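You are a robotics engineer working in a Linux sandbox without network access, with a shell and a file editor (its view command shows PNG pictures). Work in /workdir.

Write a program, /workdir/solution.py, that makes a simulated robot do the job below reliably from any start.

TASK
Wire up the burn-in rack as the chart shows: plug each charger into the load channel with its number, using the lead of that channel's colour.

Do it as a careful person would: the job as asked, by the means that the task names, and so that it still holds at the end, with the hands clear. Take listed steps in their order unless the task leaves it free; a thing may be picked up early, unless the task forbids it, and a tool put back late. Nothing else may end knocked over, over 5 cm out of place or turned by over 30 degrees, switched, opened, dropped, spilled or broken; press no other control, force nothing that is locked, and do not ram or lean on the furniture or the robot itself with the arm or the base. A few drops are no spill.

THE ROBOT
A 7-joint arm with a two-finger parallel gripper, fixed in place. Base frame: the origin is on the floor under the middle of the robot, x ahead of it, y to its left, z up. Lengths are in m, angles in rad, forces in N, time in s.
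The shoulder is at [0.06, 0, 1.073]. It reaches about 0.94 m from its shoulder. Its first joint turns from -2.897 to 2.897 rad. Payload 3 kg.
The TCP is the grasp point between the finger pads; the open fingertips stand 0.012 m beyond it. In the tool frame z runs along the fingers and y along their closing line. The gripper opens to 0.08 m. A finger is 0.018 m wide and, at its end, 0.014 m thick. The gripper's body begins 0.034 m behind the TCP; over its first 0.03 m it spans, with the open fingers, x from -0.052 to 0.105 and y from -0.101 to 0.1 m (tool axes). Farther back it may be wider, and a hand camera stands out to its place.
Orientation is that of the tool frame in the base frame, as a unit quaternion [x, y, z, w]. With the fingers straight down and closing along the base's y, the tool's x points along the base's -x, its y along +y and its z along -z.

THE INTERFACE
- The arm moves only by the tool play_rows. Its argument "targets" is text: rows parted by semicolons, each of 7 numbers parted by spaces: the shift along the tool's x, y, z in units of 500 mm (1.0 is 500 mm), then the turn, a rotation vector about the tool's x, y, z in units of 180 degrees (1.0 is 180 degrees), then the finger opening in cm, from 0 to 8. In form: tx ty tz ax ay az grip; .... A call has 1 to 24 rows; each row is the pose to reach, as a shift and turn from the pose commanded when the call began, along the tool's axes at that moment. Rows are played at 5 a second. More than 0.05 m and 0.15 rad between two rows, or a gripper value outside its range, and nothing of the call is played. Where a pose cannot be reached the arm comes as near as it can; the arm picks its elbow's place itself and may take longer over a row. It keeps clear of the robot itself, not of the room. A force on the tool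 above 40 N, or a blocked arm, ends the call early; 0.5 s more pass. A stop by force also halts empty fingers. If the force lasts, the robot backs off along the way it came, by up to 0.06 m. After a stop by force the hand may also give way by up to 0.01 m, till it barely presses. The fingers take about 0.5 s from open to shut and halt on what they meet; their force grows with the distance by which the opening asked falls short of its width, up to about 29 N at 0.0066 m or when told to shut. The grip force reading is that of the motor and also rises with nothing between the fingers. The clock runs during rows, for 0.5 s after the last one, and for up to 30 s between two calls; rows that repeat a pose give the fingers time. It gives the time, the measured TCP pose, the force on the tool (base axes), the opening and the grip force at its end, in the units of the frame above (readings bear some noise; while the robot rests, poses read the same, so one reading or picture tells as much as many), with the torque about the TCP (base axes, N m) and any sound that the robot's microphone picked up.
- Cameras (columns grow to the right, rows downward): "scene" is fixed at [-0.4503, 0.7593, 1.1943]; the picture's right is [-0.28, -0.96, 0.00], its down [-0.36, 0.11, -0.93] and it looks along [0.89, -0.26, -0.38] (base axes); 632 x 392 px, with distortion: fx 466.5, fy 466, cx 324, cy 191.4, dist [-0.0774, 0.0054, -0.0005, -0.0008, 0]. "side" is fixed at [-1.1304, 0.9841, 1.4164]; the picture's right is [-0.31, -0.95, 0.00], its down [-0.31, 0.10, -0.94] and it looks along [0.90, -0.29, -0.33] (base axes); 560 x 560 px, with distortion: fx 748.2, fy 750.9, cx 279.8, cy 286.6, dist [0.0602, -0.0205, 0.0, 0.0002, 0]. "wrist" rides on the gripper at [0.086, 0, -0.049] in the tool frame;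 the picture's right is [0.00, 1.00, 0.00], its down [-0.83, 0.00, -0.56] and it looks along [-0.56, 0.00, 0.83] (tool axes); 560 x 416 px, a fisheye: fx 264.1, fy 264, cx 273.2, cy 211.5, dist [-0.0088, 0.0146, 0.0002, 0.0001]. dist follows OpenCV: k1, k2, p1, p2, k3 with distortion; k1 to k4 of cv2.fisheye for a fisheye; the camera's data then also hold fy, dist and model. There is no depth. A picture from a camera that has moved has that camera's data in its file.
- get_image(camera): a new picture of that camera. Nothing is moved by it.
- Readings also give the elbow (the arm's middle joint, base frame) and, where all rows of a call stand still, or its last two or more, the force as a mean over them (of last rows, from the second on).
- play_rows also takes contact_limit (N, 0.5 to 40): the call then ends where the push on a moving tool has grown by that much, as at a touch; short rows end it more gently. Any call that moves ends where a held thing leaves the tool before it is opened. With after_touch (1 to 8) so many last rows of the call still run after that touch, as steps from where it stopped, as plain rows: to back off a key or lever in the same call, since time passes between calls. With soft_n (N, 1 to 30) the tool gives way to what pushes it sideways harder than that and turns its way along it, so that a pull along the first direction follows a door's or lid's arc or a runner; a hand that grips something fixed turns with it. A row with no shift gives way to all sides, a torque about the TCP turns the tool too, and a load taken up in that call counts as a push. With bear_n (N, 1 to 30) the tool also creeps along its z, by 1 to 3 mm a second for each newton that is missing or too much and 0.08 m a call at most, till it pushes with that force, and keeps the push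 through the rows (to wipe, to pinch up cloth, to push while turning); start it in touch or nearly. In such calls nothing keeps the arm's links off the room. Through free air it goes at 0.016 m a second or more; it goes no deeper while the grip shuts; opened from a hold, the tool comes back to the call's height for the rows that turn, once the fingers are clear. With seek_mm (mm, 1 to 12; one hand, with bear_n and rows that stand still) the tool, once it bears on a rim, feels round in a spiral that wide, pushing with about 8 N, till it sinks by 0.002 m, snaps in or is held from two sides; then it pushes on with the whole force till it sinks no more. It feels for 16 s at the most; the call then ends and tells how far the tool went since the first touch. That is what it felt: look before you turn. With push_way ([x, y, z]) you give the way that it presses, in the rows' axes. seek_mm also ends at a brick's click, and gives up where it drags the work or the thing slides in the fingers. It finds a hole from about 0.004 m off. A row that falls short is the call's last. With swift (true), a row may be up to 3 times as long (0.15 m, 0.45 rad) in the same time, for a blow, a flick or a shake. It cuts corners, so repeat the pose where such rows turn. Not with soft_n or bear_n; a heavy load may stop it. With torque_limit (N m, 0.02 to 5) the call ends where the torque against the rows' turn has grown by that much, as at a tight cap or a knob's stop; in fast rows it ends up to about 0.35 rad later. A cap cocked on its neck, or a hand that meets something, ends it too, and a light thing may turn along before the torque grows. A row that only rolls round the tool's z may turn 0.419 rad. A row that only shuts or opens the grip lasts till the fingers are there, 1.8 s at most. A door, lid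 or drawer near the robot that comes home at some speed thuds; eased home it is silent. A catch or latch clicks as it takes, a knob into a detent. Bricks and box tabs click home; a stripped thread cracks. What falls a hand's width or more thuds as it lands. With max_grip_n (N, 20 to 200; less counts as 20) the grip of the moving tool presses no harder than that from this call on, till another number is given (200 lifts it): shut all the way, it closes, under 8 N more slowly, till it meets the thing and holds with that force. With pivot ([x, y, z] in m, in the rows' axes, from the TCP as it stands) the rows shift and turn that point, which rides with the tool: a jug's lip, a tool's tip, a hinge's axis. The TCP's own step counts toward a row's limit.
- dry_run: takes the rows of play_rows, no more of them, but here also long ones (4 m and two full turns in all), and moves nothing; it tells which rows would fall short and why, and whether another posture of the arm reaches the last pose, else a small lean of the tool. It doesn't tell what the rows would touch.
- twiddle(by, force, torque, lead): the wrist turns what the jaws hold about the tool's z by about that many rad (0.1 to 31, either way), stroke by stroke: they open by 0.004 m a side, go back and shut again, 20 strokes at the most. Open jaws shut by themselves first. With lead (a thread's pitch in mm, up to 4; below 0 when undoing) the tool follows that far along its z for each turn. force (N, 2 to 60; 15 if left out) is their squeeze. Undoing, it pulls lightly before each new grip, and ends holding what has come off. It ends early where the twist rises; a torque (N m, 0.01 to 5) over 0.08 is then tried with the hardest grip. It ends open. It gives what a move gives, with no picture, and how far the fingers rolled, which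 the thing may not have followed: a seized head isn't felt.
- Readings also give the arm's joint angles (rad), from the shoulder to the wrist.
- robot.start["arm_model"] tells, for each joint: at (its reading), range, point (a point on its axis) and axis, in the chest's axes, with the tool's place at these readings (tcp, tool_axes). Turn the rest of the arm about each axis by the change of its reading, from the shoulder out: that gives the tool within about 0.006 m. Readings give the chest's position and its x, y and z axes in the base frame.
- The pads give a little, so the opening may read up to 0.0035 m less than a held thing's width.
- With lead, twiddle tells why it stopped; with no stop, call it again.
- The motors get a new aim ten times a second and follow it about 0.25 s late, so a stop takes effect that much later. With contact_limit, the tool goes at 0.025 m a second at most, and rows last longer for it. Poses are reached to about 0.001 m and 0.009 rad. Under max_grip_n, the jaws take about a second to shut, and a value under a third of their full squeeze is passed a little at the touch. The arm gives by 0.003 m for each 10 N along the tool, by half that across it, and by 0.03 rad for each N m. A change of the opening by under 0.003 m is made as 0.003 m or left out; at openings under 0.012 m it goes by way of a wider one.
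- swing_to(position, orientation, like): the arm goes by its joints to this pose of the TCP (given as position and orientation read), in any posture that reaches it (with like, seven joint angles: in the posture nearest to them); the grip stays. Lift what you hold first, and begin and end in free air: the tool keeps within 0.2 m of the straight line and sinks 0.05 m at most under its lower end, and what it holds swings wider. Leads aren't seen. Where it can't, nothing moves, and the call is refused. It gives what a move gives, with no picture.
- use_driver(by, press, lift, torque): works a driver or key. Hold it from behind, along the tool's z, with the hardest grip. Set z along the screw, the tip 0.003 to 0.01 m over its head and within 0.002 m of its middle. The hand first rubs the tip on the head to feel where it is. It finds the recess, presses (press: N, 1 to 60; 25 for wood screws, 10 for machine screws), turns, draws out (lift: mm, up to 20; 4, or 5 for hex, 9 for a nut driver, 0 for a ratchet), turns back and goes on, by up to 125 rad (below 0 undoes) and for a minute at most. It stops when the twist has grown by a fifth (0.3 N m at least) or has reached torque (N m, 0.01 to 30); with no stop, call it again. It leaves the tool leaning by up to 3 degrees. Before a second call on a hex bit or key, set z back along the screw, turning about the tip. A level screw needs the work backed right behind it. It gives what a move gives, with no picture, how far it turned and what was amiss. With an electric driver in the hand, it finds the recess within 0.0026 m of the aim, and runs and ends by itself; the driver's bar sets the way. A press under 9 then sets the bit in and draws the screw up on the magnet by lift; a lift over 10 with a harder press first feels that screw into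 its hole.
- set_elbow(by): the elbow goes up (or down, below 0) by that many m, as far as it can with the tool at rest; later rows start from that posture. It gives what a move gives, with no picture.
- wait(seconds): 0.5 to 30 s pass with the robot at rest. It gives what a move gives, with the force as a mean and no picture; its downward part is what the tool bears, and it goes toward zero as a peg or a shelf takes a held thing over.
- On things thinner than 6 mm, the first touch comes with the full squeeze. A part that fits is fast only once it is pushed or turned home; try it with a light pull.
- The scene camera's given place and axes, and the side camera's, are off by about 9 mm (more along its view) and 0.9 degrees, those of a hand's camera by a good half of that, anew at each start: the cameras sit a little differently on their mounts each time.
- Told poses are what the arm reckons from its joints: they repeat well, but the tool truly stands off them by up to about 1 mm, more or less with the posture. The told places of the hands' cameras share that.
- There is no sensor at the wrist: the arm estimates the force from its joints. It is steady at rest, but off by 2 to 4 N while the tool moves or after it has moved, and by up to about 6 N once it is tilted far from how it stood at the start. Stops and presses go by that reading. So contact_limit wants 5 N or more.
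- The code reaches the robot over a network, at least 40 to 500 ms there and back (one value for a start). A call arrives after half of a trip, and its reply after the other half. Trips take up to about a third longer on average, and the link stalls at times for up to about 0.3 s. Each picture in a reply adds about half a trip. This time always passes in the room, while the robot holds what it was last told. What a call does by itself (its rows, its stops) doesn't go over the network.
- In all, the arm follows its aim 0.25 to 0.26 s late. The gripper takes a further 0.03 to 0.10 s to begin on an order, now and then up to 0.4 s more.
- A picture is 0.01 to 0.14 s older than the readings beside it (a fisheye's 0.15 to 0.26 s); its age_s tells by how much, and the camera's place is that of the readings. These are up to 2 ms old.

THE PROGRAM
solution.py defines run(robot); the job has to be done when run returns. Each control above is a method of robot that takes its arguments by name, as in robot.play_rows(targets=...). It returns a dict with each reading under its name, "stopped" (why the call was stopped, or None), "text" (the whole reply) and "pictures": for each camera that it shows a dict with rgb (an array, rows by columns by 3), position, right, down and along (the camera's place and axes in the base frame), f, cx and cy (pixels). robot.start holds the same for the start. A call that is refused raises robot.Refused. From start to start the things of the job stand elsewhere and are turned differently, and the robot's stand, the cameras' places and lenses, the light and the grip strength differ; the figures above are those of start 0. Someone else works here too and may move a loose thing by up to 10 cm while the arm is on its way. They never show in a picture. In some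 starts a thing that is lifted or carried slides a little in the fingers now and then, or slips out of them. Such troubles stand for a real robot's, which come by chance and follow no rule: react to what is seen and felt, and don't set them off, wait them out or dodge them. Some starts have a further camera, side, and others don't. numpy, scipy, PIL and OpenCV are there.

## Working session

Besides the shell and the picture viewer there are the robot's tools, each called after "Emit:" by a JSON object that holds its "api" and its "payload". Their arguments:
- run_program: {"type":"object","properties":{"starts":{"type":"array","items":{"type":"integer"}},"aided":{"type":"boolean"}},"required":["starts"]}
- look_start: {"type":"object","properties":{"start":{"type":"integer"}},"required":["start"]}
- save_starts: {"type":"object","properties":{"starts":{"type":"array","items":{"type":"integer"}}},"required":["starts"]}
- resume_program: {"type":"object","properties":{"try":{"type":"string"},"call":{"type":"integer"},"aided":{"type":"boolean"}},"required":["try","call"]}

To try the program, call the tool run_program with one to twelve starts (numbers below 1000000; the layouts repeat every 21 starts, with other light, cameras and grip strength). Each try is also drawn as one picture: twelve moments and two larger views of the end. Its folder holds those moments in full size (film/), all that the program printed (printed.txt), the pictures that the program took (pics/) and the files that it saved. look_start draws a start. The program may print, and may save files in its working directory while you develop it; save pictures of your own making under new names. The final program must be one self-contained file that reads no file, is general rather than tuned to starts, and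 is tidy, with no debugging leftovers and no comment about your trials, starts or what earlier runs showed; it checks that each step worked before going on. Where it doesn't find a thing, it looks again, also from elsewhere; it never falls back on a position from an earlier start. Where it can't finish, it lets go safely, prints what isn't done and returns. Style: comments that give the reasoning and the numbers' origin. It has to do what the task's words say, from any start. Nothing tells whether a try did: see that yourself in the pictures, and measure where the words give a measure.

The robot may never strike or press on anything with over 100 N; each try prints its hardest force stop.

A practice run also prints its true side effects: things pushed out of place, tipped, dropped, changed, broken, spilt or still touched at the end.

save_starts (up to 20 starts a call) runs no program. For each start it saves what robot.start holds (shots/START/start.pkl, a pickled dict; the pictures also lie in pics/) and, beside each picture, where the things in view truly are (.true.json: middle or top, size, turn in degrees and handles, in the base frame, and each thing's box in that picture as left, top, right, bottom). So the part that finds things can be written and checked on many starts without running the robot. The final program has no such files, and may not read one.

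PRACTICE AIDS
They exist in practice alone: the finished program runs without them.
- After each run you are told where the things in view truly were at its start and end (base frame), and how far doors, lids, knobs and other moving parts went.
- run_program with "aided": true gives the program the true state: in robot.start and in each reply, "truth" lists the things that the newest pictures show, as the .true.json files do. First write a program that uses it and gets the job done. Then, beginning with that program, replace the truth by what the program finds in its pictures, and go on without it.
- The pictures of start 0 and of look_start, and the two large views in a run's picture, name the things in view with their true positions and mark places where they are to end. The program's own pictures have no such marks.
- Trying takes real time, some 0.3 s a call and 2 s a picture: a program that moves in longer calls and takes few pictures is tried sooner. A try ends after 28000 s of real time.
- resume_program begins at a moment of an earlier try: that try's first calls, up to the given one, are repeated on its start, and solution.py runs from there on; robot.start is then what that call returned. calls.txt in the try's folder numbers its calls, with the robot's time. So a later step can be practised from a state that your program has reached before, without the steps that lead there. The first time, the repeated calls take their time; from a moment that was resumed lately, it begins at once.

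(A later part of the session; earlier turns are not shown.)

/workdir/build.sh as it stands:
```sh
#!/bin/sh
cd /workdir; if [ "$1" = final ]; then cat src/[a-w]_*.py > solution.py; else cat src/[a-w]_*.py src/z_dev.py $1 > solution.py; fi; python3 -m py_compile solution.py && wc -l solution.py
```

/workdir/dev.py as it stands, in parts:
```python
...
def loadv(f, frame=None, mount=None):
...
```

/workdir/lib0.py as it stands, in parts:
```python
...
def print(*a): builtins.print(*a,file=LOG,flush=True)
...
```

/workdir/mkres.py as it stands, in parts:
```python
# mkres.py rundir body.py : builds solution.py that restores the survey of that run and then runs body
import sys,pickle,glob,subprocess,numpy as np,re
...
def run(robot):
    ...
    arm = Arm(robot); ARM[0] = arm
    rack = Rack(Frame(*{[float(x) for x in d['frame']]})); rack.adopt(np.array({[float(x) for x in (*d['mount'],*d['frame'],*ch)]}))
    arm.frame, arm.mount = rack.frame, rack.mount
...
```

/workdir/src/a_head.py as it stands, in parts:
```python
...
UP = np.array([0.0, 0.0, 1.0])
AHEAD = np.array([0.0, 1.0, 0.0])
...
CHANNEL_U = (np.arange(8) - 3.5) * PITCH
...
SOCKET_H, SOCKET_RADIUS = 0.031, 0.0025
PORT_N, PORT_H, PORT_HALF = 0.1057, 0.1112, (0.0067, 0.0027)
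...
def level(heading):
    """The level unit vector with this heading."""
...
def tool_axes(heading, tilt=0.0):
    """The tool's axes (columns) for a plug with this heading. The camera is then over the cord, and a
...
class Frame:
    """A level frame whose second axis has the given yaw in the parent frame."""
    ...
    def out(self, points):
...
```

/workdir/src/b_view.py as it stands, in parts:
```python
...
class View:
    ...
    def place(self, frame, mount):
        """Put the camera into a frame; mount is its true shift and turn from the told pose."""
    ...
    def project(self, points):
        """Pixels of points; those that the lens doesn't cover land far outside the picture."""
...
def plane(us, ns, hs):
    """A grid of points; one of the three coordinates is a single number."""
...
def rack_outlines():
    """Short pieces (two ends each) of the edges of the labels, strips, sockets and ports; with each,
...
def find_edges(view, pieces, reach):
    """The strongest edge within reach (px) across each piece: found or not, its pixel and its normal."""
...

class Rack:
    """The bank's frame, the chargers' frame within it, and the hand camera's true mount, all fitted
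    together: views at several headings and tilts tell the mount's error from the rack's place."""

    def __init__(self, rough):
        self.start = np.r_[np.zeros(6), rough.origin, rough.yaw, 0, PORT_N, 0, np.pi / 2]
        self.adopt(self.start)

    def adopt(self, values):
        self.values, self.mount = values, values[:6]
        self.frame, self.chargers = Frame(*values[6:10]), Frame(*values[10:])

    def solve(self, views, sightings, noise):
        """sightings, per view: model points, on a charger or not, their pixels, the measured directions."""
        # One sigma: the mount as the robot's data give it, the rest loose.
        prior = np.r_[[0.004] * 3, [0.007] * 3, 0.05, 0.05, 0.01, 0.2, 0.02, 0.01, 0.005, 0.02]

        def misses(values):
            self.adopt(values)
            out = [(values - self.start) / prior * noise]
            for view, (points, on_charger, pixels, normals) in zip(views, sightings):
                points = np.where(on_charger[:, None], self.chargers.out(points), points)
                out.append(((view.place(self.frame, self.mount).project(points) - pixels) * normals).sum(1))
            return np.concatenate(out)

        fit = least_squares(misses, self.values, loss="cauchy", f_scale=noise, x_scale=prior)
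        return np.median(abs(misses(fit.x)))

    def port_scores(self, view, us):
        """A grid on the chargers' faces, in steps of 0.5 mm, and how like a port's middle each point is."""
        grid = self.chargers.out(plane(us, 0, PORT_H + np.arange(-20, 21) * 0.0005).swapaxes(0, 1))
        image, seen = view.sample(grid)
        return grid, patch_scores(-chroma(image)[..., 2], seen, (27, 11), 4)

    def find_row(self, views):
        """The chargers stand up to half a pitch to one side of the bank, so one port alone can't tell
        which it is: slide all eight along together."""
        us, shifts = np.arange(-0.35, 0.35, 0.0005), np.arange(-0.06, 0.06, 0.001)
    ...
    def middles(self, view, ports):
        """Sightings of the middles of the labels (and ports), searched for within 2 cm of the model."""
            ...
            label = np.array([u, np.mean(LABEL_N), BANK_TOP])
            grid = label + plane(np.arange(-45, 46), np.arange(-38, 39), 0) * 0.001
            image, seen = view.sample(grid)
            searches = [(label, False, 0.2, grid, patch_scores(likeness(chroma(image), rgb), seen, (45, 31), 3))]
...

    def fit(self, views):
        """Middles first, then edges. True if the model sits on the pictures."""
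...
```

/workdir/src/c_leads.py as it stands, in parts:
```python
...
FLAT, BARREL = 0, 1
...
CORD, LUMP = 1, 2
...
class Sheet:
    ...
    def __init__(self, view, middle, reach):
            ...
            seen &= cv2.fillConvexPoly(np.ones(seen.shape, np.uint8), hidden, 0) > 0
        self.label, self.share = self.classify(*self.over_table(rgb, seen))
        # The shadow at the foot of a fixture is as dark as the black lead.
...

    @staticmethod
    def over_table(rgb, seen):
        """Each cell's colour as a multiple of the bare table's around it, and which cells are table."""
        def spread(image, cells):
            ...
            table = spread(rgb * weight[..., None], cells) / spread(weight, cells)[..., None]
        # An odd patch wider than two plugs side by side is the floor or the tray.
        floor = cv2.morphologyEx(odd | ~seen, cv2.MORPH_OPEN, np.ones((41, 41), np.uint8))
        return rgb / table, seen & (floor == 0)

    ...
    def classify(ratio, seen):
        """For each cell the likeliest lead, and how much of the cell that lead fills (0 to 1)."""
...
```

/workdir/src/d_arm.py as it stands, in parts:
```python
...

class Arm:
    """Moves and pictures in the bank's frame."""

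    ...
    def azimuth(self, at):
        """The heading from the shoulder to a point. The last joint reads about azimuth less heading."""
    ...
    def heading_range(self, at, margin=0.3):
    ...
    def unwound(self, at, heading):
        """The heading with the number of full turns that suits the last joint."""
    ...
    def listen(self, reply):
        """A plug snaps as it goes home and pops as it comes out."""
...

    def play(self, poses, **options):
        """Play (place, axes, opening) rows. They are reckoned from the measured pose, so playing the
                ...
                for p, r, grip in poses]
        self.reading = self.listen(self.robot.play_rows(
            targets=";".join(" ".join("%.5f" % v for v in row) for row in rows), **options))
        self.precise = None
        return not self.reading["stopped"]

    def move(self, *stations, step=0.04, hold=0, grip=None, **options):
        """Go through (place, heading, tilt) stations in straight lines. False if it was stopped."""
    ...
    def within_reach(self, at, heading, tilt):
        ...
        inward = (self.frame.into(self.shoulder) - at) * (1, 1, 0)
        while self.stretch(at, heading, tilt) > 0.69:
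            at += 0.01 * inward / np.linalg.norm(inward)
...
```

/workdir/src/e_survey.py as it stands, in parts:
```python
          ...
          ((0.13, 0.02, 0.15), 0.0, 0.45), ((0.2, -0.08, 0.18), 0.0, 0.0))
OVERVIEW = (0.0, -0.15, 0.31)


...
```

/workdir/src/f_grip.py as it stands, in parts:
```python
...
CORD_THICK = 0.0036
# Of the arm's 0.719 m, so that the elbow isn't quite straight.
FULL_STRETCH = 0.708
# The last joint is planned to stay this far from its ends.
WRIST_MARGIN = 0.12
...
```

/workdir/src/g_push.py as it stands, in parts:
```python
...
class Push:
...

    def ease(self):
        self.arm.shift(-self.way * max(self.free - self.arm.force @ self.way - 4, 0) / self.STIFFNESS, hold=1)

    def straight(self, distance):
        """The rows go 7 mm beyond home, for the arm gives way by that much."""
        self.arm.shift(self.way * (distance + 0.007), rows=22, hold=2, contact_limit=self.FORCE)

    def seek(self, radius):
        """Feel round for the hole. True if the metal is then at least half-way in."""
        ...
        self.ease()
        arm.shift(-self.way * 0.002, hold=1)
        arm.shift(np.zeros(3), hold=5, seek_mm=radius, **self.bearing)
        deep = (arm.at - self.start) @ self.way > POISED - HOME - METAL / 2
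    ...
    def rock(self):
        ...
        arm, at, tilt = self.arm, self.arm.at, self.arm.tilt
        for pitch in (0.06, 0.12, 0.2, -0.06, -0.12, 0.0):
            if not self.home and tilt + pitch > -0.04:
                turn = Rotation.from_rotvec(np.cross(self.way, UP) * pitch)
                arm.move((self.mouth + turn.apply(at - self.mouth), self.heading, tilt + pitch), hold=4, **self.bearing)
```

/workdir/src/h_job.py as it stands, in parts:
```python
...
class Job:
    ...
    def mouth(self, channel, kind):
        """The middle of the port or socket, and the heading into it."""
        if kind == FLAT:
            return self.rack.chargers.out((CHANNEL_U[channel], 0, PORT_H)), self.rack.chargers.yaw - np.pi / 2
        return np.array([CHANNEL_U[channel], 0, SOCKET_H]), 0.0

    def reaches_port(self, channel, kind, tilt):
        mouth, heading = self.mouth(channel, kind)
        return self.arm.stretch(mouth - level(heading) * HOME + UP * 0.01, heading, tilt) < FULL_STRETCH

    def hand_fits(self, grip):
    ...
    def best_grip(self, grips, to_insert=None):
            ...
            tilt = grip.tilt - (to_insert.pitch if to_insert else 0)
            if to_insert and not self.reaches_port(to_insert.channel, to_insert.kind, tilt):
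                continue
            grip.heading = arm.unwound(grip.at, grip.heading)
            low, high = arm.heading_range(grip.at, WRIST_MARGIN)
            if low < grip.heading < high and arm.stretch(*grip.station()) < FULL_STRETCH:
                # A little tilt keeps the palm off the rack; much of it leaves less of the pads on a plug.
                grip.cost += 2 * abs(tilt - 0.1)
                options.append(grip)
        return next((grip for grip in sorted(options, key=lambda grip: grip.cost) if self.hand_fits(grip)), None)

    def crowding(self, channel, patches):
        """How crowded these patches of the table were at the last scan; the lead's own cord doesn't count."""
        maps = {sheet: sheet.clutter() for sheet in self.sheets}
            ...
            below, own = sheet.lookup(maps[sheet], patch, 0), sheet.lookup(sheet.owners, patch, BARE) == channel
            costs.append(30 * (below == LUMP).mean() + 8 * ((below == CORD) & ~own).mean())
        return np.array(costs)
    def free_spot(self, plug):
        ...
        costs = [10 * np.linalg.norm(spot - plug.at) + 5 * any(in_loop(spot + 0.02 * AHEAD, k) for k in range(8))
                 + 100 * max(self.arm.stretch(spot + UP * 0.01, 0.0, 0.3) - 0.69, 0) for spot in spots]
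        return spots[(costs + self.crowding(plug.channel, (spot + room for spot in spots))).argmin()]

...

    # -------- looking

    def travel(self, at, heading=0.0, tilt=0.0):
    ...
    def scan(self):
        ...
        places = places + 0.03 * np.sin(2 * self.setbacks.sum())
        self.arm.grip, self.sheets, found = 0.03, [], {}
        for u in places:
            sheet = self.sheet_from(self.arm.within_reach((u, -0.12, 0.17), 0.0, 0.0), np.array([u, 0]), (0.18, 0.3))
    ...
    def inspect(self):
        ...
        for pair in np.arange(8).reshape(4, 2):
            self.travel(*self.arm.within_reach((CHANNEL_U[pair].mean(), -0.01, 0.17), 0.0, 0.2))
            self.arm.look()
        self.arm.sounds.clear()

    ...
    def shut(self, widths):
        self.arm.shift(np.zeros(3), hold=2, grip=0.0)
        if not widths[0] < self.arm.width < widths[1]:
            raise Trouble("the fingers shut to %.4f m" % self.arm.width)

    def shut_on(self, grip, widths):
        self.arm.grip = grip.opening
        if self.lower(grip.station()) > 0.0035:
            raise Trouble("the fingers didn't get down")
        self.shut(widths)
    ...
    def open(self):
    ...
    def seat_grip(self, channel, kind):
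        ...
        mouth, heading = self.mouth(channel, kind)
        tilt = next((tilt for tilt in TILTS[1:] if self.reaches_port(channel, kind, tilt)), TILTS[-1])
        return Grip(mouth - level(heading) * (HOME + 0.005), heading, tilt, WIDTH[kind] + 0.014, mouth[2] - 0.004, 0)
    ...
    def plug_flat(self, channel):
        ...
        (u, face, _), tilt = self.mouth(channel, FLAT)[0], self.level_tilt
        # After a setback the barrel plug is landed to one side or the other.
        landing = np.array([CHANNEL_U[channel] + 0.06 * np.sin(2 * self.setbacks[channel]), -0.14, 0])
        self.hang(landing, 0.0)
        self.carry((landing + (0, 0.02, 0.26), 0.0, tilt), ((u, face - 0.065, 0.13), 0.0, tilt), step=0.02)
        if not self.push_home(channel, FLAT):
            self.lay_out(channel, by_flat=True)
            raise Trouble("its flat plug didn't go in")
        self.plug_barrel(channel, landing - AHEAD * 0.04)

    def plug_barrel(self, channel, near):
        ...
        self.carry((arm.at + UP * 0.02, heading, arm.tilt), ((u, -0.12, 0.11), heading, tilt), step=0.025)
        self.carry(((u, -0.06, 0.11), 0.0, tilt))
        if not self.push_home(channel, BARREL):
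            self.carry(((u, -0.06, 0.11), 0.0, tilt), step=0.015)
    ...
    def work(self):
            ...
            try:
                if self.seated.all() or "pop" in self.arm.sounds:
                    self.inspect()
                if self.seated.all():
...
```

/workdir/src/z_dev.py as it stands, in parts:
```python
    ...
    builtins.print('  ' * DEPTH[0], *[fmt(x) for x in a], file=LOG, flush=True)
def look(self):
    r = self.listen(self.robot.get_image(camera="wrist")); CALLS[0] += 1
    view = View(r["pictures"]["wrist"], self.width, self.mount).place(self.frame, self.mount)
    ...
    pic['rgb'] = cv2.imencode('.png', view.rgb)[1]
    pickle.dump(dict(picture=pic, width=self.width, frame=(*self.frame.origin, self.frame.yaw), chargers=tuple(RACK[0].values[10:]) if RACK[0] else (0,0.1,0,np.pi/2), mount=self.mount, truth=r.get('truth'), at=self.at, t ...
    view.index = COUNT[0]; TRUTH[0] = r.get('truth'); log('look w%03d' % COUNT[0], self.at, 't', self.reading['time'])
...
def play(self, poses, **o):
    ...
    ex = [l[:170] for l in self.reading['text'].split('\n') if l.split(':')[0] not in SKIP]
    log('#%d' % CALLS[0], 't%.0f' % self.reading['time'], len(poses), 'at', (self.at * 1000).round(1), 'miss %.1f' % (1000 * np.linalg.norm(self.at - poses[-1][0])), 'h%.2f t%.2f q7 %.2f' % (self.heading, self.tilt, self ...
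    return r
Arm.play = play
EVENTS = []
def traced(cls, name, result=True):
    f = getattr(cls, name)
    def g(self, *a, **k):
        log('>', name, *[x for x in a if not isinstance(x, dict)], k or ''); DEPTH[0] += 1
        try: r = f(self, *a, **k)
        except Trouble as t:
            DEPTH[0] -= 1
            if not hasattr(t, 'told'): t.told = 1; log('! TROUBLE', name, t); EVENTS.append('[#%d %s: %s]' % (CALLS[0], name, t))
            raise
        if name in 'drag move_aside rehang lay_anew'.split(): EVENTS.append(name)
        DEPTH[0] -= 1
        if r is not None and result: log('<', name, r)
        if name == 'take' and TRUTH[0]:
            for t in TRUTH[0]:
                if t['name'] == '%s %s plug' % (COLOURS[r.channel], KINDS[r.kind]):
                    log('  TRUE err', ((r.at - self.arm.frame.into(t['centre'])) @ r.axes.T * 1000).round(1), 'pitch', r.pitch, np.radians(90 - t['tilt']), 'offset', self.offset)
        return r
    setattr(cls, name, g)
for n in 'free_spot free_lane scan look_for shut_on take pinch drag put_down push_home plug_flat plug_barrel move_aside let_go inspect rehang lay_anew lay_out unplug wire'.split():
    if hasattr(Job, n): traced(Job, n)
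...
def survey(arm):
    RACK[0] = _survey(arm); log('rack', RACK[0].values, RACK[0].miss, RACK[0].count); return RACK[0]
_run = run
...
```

```bash
cd /workdir; cp -r src src_022; python3 - <<'E'
import re
def sub(f,a,b,n=1):
    s=open(f).read(); assert s.count(a)>=1,(f,a); open(f,'w').write(s.replace(a,b) if n==0 else s.replace(a,b,n))
# floor mask
f='src/c_leads.py'
sub(f,'''self.classify(*self.over_table(rgb, seen))''','''self.classify(*self.over_table(rgb, seen))''')
sub(f,'''    @staticmethod
    def over_table(rgb, seen):''','''    def over_table(self, rgb, seen):''')
sub(f,'''        # An odd patch wider than two plugs side by side is the floor or the tray.
        floor = cv2.morphologyEx(odd | ~seen, cv2.MORPH_OPEN, np.ones((41, 41), np.uint8))
        return rgb / table, seen & (floor == 0)''','''        # Toward the table's rim, an odd patch wider than two plugs side by side is the floor or the tray.
        rim = (self.grid[..., 1] < -0.19) | (abs(self.grid[..., 0]) > 0.38)
        floor = cv2.morphologyEx(odd | ~seen, cv2.MORPH_OPEN, np.ones((41, 41), np.uint8))
        return rgb / table, seen & ~(rim & (floor > 0))''')
# ease, rock
f='src/g_push.py'
sub(f,'''    def ease(self):
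        self.arm.shift(-self.way * max(self.free - self.arm.force @ self.way - 4, 0) / self.STIFFNESS, hold=1)
''','''    def ease(self):
        """Take off the push but for 7 N; any pull would draw the plug out again. A stop at a touch eases
        it by itself, which the reading shows only a moment later."""
        self.arm.shift(np.zeros(3))
        excess = self.free - self.arm.force @ self.way - 7
        if excess > 0:
            self.arm.shift(-self.way * excess / self.STIFFNESS, hold=1)
''')
sub(f,'''        arm.shift(-self.way * 0.002, hold=1)
''','''        arm.shift(-self.way * 0.003, hold=1)
''')
sub(f,'''        for pitch in (0.06, 0.12, 0.2, -0.06, -0.12, 0.0):
            if not self.home and tilt + pitch > -0.04:
                turn = Rotation.from_rotvec(np.cross(self.way, UP) * pitch)
                arm.move((self.mouth + turn.apply(at - self.mouth), self.heading, tilt + pitch), hold=4, **self.bearing)
''','''        for pitch in (0.06, -0.06, 0.13, -0.13, 0.2, 0.0):
            turn = Rotation.from_rotvec(np.cross(self.way, UP) * pitch)
            station = self.mouth + turn.apply(at - self.mouth), self.heading, tilt + pitch
            if not self.home and tilt + pitch > -0.04 and arm.stretch(*station) < FULL_STRETCH:
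                arm.move(station, hold=4, **self.bearing)
''')
f='src/f_grip.py'
sub(f,'''# Of the arm's 0.719 m, so that the elbow isn't quite straight.
FULL_STRETCH = 0.708
''','')
f='src/d_arm.py'
sub(f,'''class Arm:
''','''# Of the arm's 0.719 m: as far as it works with ease, and as far as it may go. A push is commanded up to
# 8 mm beyond where the hand is, and that must not carry the elbow past straight.
EASY_STRETCH, FULL_STRETCH = 0.69, 0.705
# High over the table's front, where a swing has its 0.2 m of room.
OVERVIEW = (0.0, -0.15, 0.31)


class Arm:
''')
sub(f,'''tilt) > 0.69:''','''tilt) > EASY_STRETCH:''')
sub(f,'''    def look(self):
''','''    def unwind(self):
        """Straight moves can wind the first and third joints against each other till they reach their
        ends, or leave the elbow past straight (0.47). A swing brings back the posture of the start."""
        joints = self.reading["joint angles"]
        if abs(joints[2]) > 0.8 or joints[3] < 0.5:
            self.move((self.at * (1, 1, 0) + UP * OVERVIEW[2], self.heading, self.tilt), (OVERVIEW, 0.0, 0.0))
            x, y, z = self.frame.out(OVERVIEW)
            like = np.array(self.robot.start["joint angles"]) * (0, 1, 0, 1, 0, 1, 0)
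            like[[0, 6]] = np.arctan2(y, x), self.azimuth(OVERVIEW)
            self.note(self.robot.swing_to(position=[x, y, z], like=like.tolist(), orientation=Rotation.from_matrix(
                self.frame.axes @ tool_axes(0.0)).as_quat().tolist()))

    def look(self):
''')
sub(f,'''    def play(self, poses, **options):''','''    def note(self, reply):
        self.reading, self.precise = self.listen(reply), None

    def play(self, poses, **options):''')
sub(f,'''        self.reading = self.listen(self.robot.play_rows(
            targets=";".join(" ".join("%.5f" % v for v in row) for row in rows), **options))
        self.precise = None
''','''        self.note(self.robot.play_rows(targets=";".join(" ".join("%.5f" % v for v in row) for row in rows), **options))
''')
sub('src/e_survey.py','''OVERVIEW = (0.0, -0.15, 0.31)
''','')
f='src/h_job.py'
sub(f,'''    def reaches_port(self, channel, kind, tilt):
        mouth, heading = self.mouth(channel, kind)
        return self.arm.stretch(mouth - level(heading) * HOME + UP * 0.01, heading, tilt) < FULL_STRETCH
''','''    def port_stretch(self, channel, kind, tilt):
        mouth, heading = self.mouth(channel, kind)
        return self.arm.stretch(mouth - level(heading) * HOME + UP * 0.01, heading, tilt)
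''')
sub(f,'''            if to_insert and not self.reaches_port(to_insert.channel, to_insert.kind, tilt):
                continue
            grip.heading = arm.unwound(grip.at, grip.heading)
            low, high = arm.heading_range(grip.at, WRIST_MARGIN)
            if low < grip.heading < high and arm.stretch(*grip.station()) < FULL_STRETCH:
                # A little tilt keeps the palm off the rack; much of it leaves less of the pads on a plug.
                grip.cost += 2 * abs(tilt - 0.1)
''','''            grip.heading = arm.unwound(grip.at, grip.heading)
            low, high = arm.heading_range(grip.at, WRIST_MARGIN)
            stretch = max(arm.stretch(*grip.station()),
                          self.port_stretch(to_insert.channel, to_insert.kind, tilt) if to_insert else 0)
            if low < grip.heading < high and stretch < FULL_STRETCH:
                # A little tilt keeps the palm off the rack; much of it leaves less of the pads on a plug.
                grip.cost += 2 * abs(tilt - 0.1) + 40 * max(stretch - EASY_STRETCH, 0)
''')
sub(f,'''if self.reaches_port(channel, kind, tilt))''','''if self.port_stretch(channel, kind, tilt) < EASY_STRETCH)''')
sub(f,'''0.0, 0.3) - 0.69, 0)''','''0.0, 0.3) - EASY_STRETCH, 0)''')
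sub(f,'''    def crowding(self, channel, patches):
        """How crowded these patches of the table were at the last scan; the lead's own cord doesn't count."""''',
'''    def crowding(self, channel, patches, lifted=True):
        """How crowded these patches of the table were at the last scan. The lead's own cord doesn't
        count, nor do its plugs if it is lifted whole."""''')
sub(f,'''30 * (below == LUMP).mean()''','''30 * ((below == LUMP) & ~(own & lifted)).mean()''')
sub(f,'''(spot + room for spot in spots))).argmin()]''','''(spot + room for spot in spots), lifted=False)).argmin()]''')
sub(f,'''    # -------- looking
''','''    def free_landing(self, channel):
        """Where a hanging lead's barrel plug is best set down. It falls over away from the bank, its
        heading 3.45 give or take 0.2, and 4 more for each metre that it lands to the right of its
        channel; the wrist has to be able to follow. After a setback another side is preferred."""
        arm, shifts = self.arm, np.arange(-0.1, 0.061, 0.01)
        spots = plane(CHANNEL_U[channel] + shifts, -0.177, 0)
        room = plane(np.arange(-0.03, 0.042, 0.001), np.arange(-0.035, 0.035, 0.001), 0)
        costs = 6 * abs(shifts + 0.02 - 0.05 * np.sin(2 * self.setbacks[channel]))
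        for i, spot in enumerate(spots):
            heading = arm.unwound(spot, 3.45 + 4 * shifts[i])
            costs[i] += 3 * abs(heading - np.clip(heading, *arm.heading_range(spot, 0.5)))
        return spots[(costs + self.crowding(channel, (spot + room for spot in spots))).argmin()]

    # -------- looking
''')
sub(f,'''        # After a setback the barrel plug is landed to one side or the other.
        landing = np.array([CHANNEL_U[channel] + 0.06 * np.sin(2 * self.setbacks[channel]), -0.14, 0])
        self.hang(landing, 0.0)
        self.carry((landing + (0, 0.02, 0.26), 0.0, tilt), ((u, face - 0.065, 0.13), 0.0, tilt), step=0.02)
''','''        landing = self.free_landing(channel)
        self.hang(landing + AHEAD * 0.037, 0.0)
        self.carry((landing + (0, 0.057, 0.26), 0.0, tilt), ((u, face - 0.065, 0.13), 0.0, tilt), step=0.02)
''')
sub(f,'''self.plug_barrel(channel, landing - AHEAD * 0.04)''','''self.plug_barrel(channel, landing)''')
sub(f,'''        self.arm.shift(np.zeros(3), hold=2, grip=0.0)
        if not widths[0] < self.arm.width < widths[1]:
''','''        if not self.arm.shift(np.zeros(3), hold=2, grip=0.0) or not widths[0] < self.arm.width < widths[1]:
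''')
sub(f,'''        if self.lower(grip.station()) > 0.0035:
''','''        # The estimate of the force can jump in free air, so a stop is given a second try.
        if all(self.lower(grip.station()) > 0.0035 for _ in range(2)):
''')
sub(f,'''        self.arm.grip, self.sheets, found = 0.03, [], {}
''','''        self.arm.grip, self.sheets, found = 0.03, [], {}
''')
sub(f,'''            try:
                if self.seated.all() or''','''            try:
                self.arm.unwind()
                if self.seated.all() or''')
sub(f,'''            self.travel(*self.arm.within_reach((CHANNEL_U[pair].mean(), -0.01, 0.17), 0.0, 0.2))
            self.arm.look()
''','''            self.travel(*self.arm.within_reach((CHANNEL_U[pair].mean(), 0.07, 0.16), 0.0, 0.0))
            self.arm.look()
        for pair in np.arange(8).reshape(4, 2)[::-1]:
            self.travel(*self.arm.within_reach((CHANNEL_U[pair].mean() - 0.11, 0.02, 0.15), np.pi / 2, 0.0))
            self.arm.look()
''')
f='src/z_dev.py'
sub(f,"""'h%.2f t%.2f q7 %.2f' % (self.heading, self.tilt, self.reading['joint angles'][6])""","""'h%.2f t%.2f q7 %.2f' % (self.heading, self.tilt, self.reading['joint angles'][6])""")
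sub(f,"""if k != 'push_way'} or '', *ex)""","""if k != 'push_way'} or '', 'Q', np.round(self.reading['joint angles'][:6], 2), *ex)""")
sub(f,"""EVENTS = []
""","""EVENTS = []
_note = Arm.note
def note(self, r):
    import inspect as I
    _note(self, r)
    if I.stack()[1].function == 'unwind': CALLS[0] += 1; EVENTS.append('swing'); log('SWING', self.at, np.round(r['joint angles'], 2), r['stopped'], r['text'][-200:].replace('\\n', ' | '))
Arm.note = note
_pinit = Push.__init__
def pinit(self, arm, mouth, heading):
    if getattr(arm, 'truthful', None) is None: arm.truthful = 'truth' in arm.robot.start
    if arm.truthful:
        arm.shift(np.zeros(3)); arm.look(); log('POISED', COUNT[0] - 1, JOB[0].offset, JOB[0].level_tilt)
    _pinit(self, arm, mouth, heading)
Push.__init__ = pinit
JOB = [None]; _jinit = Job.__init__
def jinit(self, *a): JOB[0] = self; _jinit(self, *a)
Job.__init__ = jinit
""")
sub(f,"'free_spot free_lane","'free_landing free_spot free_lane")
E
./build.sh; python3 - <<'E'
exec(open('/workdir/dev.py').read())
print(plane(np.arange(3.),-0.177,0))
E
```

```text
1446 solution.py
[[ 0.    -0.177  0.   ]
 [ 1.    -0.177  0.   ]
 [ 2.    -0.177  0.   ]]
```

```bash
cd /workdir; python3 - <<'E'
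def sub(f,a,b,n=1):
    s=open(f).read(); assert s.count(a)>=1,(f,a); open(f,'w').write(s.replace(a,b) if n==0 else s.replace(a,b,n))
f='src/b_view.py'
s=open(f).read()
i=s.index('class Rack:'); j=s.index('    def port_scores')
s=s[:i]+'''class Rack:
    """The hand camera's true mount, the frame of the bank as it was surveyed, and within that frame the
    chargers and the bank as it stands now. Views at several headings and tilts tell the mount's error
    from the rack's place."""

    # One sigma of each unknown, and 0 for one that is held: the mount as the robot's data give it, the rest loose.
    SURVEYING = np.r_[[0.004] * 3, [0.007] * 3, 0.05, 0.05, 0.01, 0.2, 0.02, 0.01, 0.005, 0.02, np.zeros(4)]
    FOLLOWING = np.r_[np.zeros(14), 0.02, 0.02, 0, 0.05]

    def __init__(self, rough):
        self.start = np.r_[np.zeros(6), rough.origin, rough.yaw, 0, PORT_N, 0, np.pi / 2, 0, 0, 0, np.pi / 2]
        self.adopt(self.start)

    def adopt(self, values):
        self.values, self.mount = values, values[:6]
        self.frame, self.chargers, self.bank = (Frame(*part) for part in values[6:].reshape(3, 4))

    def placed(self, points, on_charger):
        return np.where(on_charger, self.chargers.out(points).T, self.bank.out(points).T).T

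    def solve(self, views, sightings, noise, spread):
        """sightings, per view: model points, on a charger or not, their pixels, the measured directions."""
        free, values = spread > 0, self.values.copy()

        def misses(unknowns):
            values[free] = unknowns
            self.adopt(values)
            out = [(unknowns - self.start[free]) / spread[free] * noise]
            for view, (points, on_charger, pixels, normals) in zip(views, sightings):
                shown = view.place(self.frame, self.mount).project(self.placed(points, on_charger))
                out.append(((shown - pixels) * normals).sum(1))
            return np.concatenate(out)

        fit = least_squares(misses, values[free], loss="cauchy", f_scale=noise, x_scale=spread[free])
        return np.median(abs(misses(fit.x)))

'''+s[j:]
s=s.replace('''            grid = label + plane(np.arange(-45, 46), np.arange(-38, 39), 0) * 0.001
''','''            grid = self.bank.out(label + plane(np.arange(-45, 46), np.arange(-38, 39), 0) * 0.001)
''')
i=s.index('    def fit(self, views):')
s=s[:i]+'''    def fit_edges(self, views, spread):
        """Gives the median miss (px), and for each edge that was found whether it is on a charger."""
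        pieces, ranges, on_charger = rack_outlines()
        for reach in (3, 2, 1.5, 1.5):
            placed, sightings = self.placed(pieces, on_charger), []
            for view in views:
                found, pixels, normals = find_edges(view, placed, reach)
                found &= np.linalg.norm(placed[:, 0] - view.at, axis=1) < ranges
                sightings.append((pieces[found, 0], on_charger[found], pixels[found], normals[found]))
            miss = self.solve(views, sightings, 0.5, spread)
        return miss, np.concatenate([sighting[1] for sighting in sightings])

    def fit(self, views):
        """Middles first, then edges. True if the model sits on the pictures."""
        self.solve(views, [self.middles(view, False) for view in views], 2.0, self.SURVEYING)
        self.find_row(views)
        for _ in range(2):
            self.solve(views, [self.middles(view, True) for view in views], 2.0, self.SURVEYING)
        miss, on_charger = self.fit_edges(views, self.SURVEYING)
        return miss < 0.35 and on_charger.sum() > 100

    def follow(self, views):
        """The bank stands loose on the table, and a long push slides it by some millimetres."""
        before = self.values
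        self.solve(views, [self.middles(view, False) for view in views], 2.0, self.FOLLOWING)
        miss, edges = self.fit_edges(views, self.FOLLOWING)
        if miss > 0.45 or len(edges) < 60:
            self.adopt(before)


'''
open(f,'w').write(s)
E
cat > t25.py <<'E'
# bank following on logged scans
exec(open('dev.py').read())
import re
for d in sorted(glob.glob(sys.argv[1])):
    L=open(d+'/log.txt').read().split('\n'); scans=[]
    for i,l in enumerate(L):
        if '> scan' in l:
            w=[int(m.group(1)) for x in L[i:i+14] for m in [re.search(r'look w(\d+)',x)] if m][:4]; scans.append(w)
    v=loadv(f'{d}/w{scans[0][0]:03d}.pkl'); m=v.meta
    r=Rack(Frame(*m['frame'])); r.adopt(np.array([*m['mount'],*m['frame'],*m['chargers'][:4],0,0,0,np.pi/2])); out=[]
    fe=r.fit_edges; last=[]
    def g(*a): x=fe(*a); last[:]=x[0],len(x[1]); return x
    r.fit_edges=g
    t=time.time()
    for w in scans:
        r.follow([loadv(f'{d}/w{k:03d}.pkl') for k in w]); e=(r.bank.out([(-0.217,0,0),(0.217,0,0)])-[(-0.217,0,0),(0.217,0,0)])*1000
        out.append('%.1f/%.1f/%.1f'%(e[0,0],e[0,1],e[1,1]))
    print(d[-2:],'%.2f %d'%tuple(last),'%.1fs'%((time.time()-t)/len(scans)),*out)
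E
python3 t25.py 'runs/022_*'
```

```text
21 0.13 64 0.1s 0.1/-1.5/0.2 0.5/-0.4/-0.1 0.0/-1.2/0.4 0.4/-0.1/0.2 0.4/-1.2/0.0 0.5/-0.9/0.2 0.1/-0.4/-0.0 0.3/-0.8/0.3 0.5/-0.6/-0.2 0.6/-1.2/0.4 0.2/-1.1/0.3 0.1/-0.9/0.1 -0.3/-1.1/0.2 -0.3/-0.7/0.3
22 0.17 67 0.1s 0.1/-0.2/0.1 0.3/-0.4/0.4 0.4/-0.5/0.3 0.4/-0.5/0.3 0.4/-0.5/0.3 0.4/-0.5/0.3 0.1/-0.6/0.4 0.4/-1.1/0.5 0.2/-0.5/0.8 0.2/-0.5/0.9 0.2/-0.5/0.9 -0.2/-0.1/-0.4 -0.2/-0.1/-1.1 -0.0/-0.6/0.5 -0.0/-0.6/0.5 0.0/-0.5/1.1 0.1/-0.8/0.8 0.1/-0.3/0.7 0.2/-0.5/0.7 -0.0/-1.0/0.8
23 0.15 63 0.1s 0.4/-0.6/0.2 0.4/-0.3/0.3 0.2/-0.4/0.3 0.2/-0.4/0.0 -0.1/0.0/0.1 0.0/0.1/0.0 -0.2/0.0/-0.0 -0.0/0.2/-0.1 0.1/1.0/-0.8 -0.0/0.4/0.3
24 0.17 46 0.1s 0.2/-0.4/0.1 0.2/-0.4/0.1 0.2/-0.4/0.1 0.2/-0.4/0.1 0.2/-0.4/0.1 0.2/-0.4/0.1 0.2/-0.4/0.1 0.2/-0.4/0.1 0.2/-0.4/0.1 0.2/-0.4/0.1 0.2/-0.4/0.1 0.2/-0.4/0.1 0.2/-0.4/0.1 0.2/-0.4/0.1 0.2/-0.4/0.1 0.2/-0.4/0.1 0.2/-0.4/0.1 0.2/-0.4/0.1
25 0.16 75 0.1s 0.2/0.1/0.2 0.7/-1.2/0.5 0.1/-0.5/0.7 0.1/-0.3/0.7 1.0/0.1/0.7 0.9/-1.0/1.0 0.9/-0.3/1.0 0.8/-0.4/1.2 0.5/-0.5/0.9 0.9/-0.5/1.0 0.7/0.0/1.4
26 0.10 76 0.1s 0.2/-0.8/-0.0 0.4/-0.4/-0.2 0.2/-0.4/0.3 0.3/-0.5/0.0 0.1/-1.0/0.1 0.3/-0.6/0.4 0.1/-0.3/0.2 -0.0/-0.8/0.6 0.1/-0.2/0.5
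27 0.25 62 0.1s -0.0/-0.2/0.0 -0.1/0.6/0.4 -0.1/0.5/0.1 -0.2/-0.0/0.3 -0.2/0.2/0.7 0.1/0.4/1.3 0.2/0.8/0.5 1.1/1.1/9.5 1.0/1.1/9.9
28 0.16 62 0.1s 0.1/-0.9/0.3 0.0/-0.7/0.1 0.3/-0.6/-0.5 0.3/-0.4/0.0 0.0/-0.4/-0.1 0.4/-0.9/0.3 0.5/-0.4/0.2 -0.1/-0.8/0.6 0.3/-0.7/0.4
29 0.12 73 0.1s 0.1/-0.3/-0.3 0.2/-0.3/0.1 0.1/-0.2/-0.1 0.1/-0.3/-0.2 0.3/0.3/-0.4 0.3/-0.3/-0.4 0.1/-0.4/-0.2 0.3/-0.5/-0.1 0.2/-0.2/-0.2 0.2/-0.5/-0.2
30 0.24 72 0.1s 0.4/-1.0/0.3 0.2/-0.6/-0.1 0.2/-0.6/-0.1 0.2/-0.6/-0.1 0.2/-0.6/-0.1 0.2/-0.6/-0.1 0.2/-0.6/-0.1 0.2/-0.6/-0.1 0.2/-0.6/-0.1 0.4/-0.4/0.1 0.4/-0.1/0.3 0.4/-0.1/0.3 0.4/0.2/-0.1 0.3/0.3/0.5 0.3/-0.0/-0.0 0.3/-0.3/-0.1 0.4/0.2/-0.2
31 0.27 76 0.1s 0.2/-0.4/-0.0 0.2/-0.4/-0.2 0.6/-0.2/0.1 0.2/0.1/-0.2 0.1/0.7/-0.2 0.0/0.7/0.0 0.1/0.5/-0.3 -0.3/0.3/-0.9 1.2/-0.6/-1.6 1.3/-0.1/-1.9 1.3/-0.4/-2.4 1.3/-0.4/-2.2 1.0/-1.6/-2.4 0.8/-0.7/-2.3 1.3/-0.4/-1.4 1.2/-1.0/-2.2 0.8/-1.1/-1.9 0.9/-0.8/-2.0 1.0/-0.9/-2.0
32 0.14 73 0.1s 0.3/0.1/-0.0 0.4/-0.3/-0.3 0.1/-0.1/-0.2 0.1/0.3/-0.4 -0.1/-0.7/0.1 0.2/-0.9/-0.1 0.1/-1.0/-0.6 -0.0/-1.0/-0.3 0.0/-0.6/0.1 -0.0/-0.8/-0.6 0.0/-0.7/-0.4 0.3/-1.1/-0.2 0.1/-0.9/0.0 -0.1/-0.4/-0.3
```

```bash
cd /workdir; python3 - <<'E'
def sub(f,a,b,n=1):
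    s=open(f).read(); assert s.count(a)>=1,(f,a); open(f,'w').write(s.replace(a,b) if n==0 else s.replace(a,b,n))
f='src/h_job.py'
sub(f,'''        if kind == FLAT:
            return self.rack.chargers.out((CHANNEL_U[channel], 0, PORT_H)), self.rack.chargers.yaw - np.pi / 2
        return np.array([CHANNEL_U[channel], 0, SOCKET_H]), 0.0
''','''        face, height = (self.rack.chargers, PORT_H) if kind == FLAT else (self.rack.bank, SOCKET_H)
        return face.out((CHANNEL_U[channel], 0, height)), face.yaw - np.pi / 2
''')
sub(f,'''        self.carry(((u, -0.06, 0.11), 0.0, tilt))
''','''        self.carry(((u, -0.06, 0.11), 0.0, tilt), hold=2)
        self.rack.follow([arm.look()])
''')
f='src/z_dev.py'
sub(f,"RACK[0].values, RACK[0].miss, RACK[0].count)","RACK[0].values)")
sub(f,"tuple(RACK[0].values[10:])","tuple(RACK[0].values[10:14])")
sub(f,"JOB = [None];","""_fe = Rack.fit_edges
def fe(self, views, spread):
    r = _fe(self, views, spread); log('edges', r[0], len(r[1]), 'bank', self.values[14:] - (0, 0, 0, np.pi / 2)); return r
Rack.fit_edges = fe
JOB = [None];""")
sub('mkres.py',"*d['frame'],*ch)]","*d['frame'],*ch,0,0,0,np.pi/2)]")
E
./build.sh; cat t21.py | head -30; python3 - <<'E'
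exec(open('/workdir/dev.py').read())
d='runs/022_start23'
V=[loadv(f'{d}/w{k:03d}.pkl') for k in range(1,9)]
r=Rack(V[0].frame); t=time.time(); print(r.fit(V), time.time()-t); log(r.values); m=loadv(f'{d}/w020.pkl').meta; log(m['mount'],np.array(m['frame']),np.array(m['chargers']))
E
```

```text
1469 solution.py
exec(open('dev.py').read())
import re
for d in [rundir(s) for s in range(21)]+sorted(glob.glob('runs/016*')):
    F=sorted(glob.glob(d+'/w*.pkl')); V=[loadv(f) for f in F[:14]]
    # the survey's views: eight after the last overview
    fr=[tuple(v.meta['frame']) for v in V]
    i=next(i for i in range(len(V)) if V[i].meta['mount'].any()); S=V[i-8:i]
    r=Rack(S[0].frame)
    r.solve(S,[r.middles(v,False) for v in S],2.0)
    us, shifts = np.arange(-0.35, 0.35, 0.0005), np.arange(-0.1, 0.1, 0.001)
    sc=np.max([r.port_scores(view, us)[1].max(0) for view in S], 0); tot=np.interp(CHANNEL_U + shifts[:, None], us, sc).sum(1)
    j=tot.argmax(); second=tot[abs(shifts-shifts[j])>0.02].max()
    r=Rack(S[0].frame); ok=r.fit(S)
    print(d[5:],ok,'shift %.3f best %.2f second %.2f'%(shifts[j],tot[j],second),(r.values[10:13]*1000).round(1),'%.3f'%(r.values[13]-np.pi/2),'miss %.2f'%r.miss,r.count,'dframe',((r.frame.origin-V[i].frame.origin)*1000).round(1))
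True 0.5560410022735596
[-0.0024, 0.0023, -0.0017, -0.0103, -0.0026, -0.0036, 0.2479, 0.5864, 0.7408, 0.7846, 0.0001, 0.0936, 0.0004, 1.5715, 0.0, 0.0, 0.0, 1.5708]
[-0.0024, 0.0023, -0.0017, -0.0103, -0.0026, -0.0036] [0.2479, 0.5864, 0.7408, 0.7846] [0.0001, 0.0936, 0.0004, 1.5715]
```

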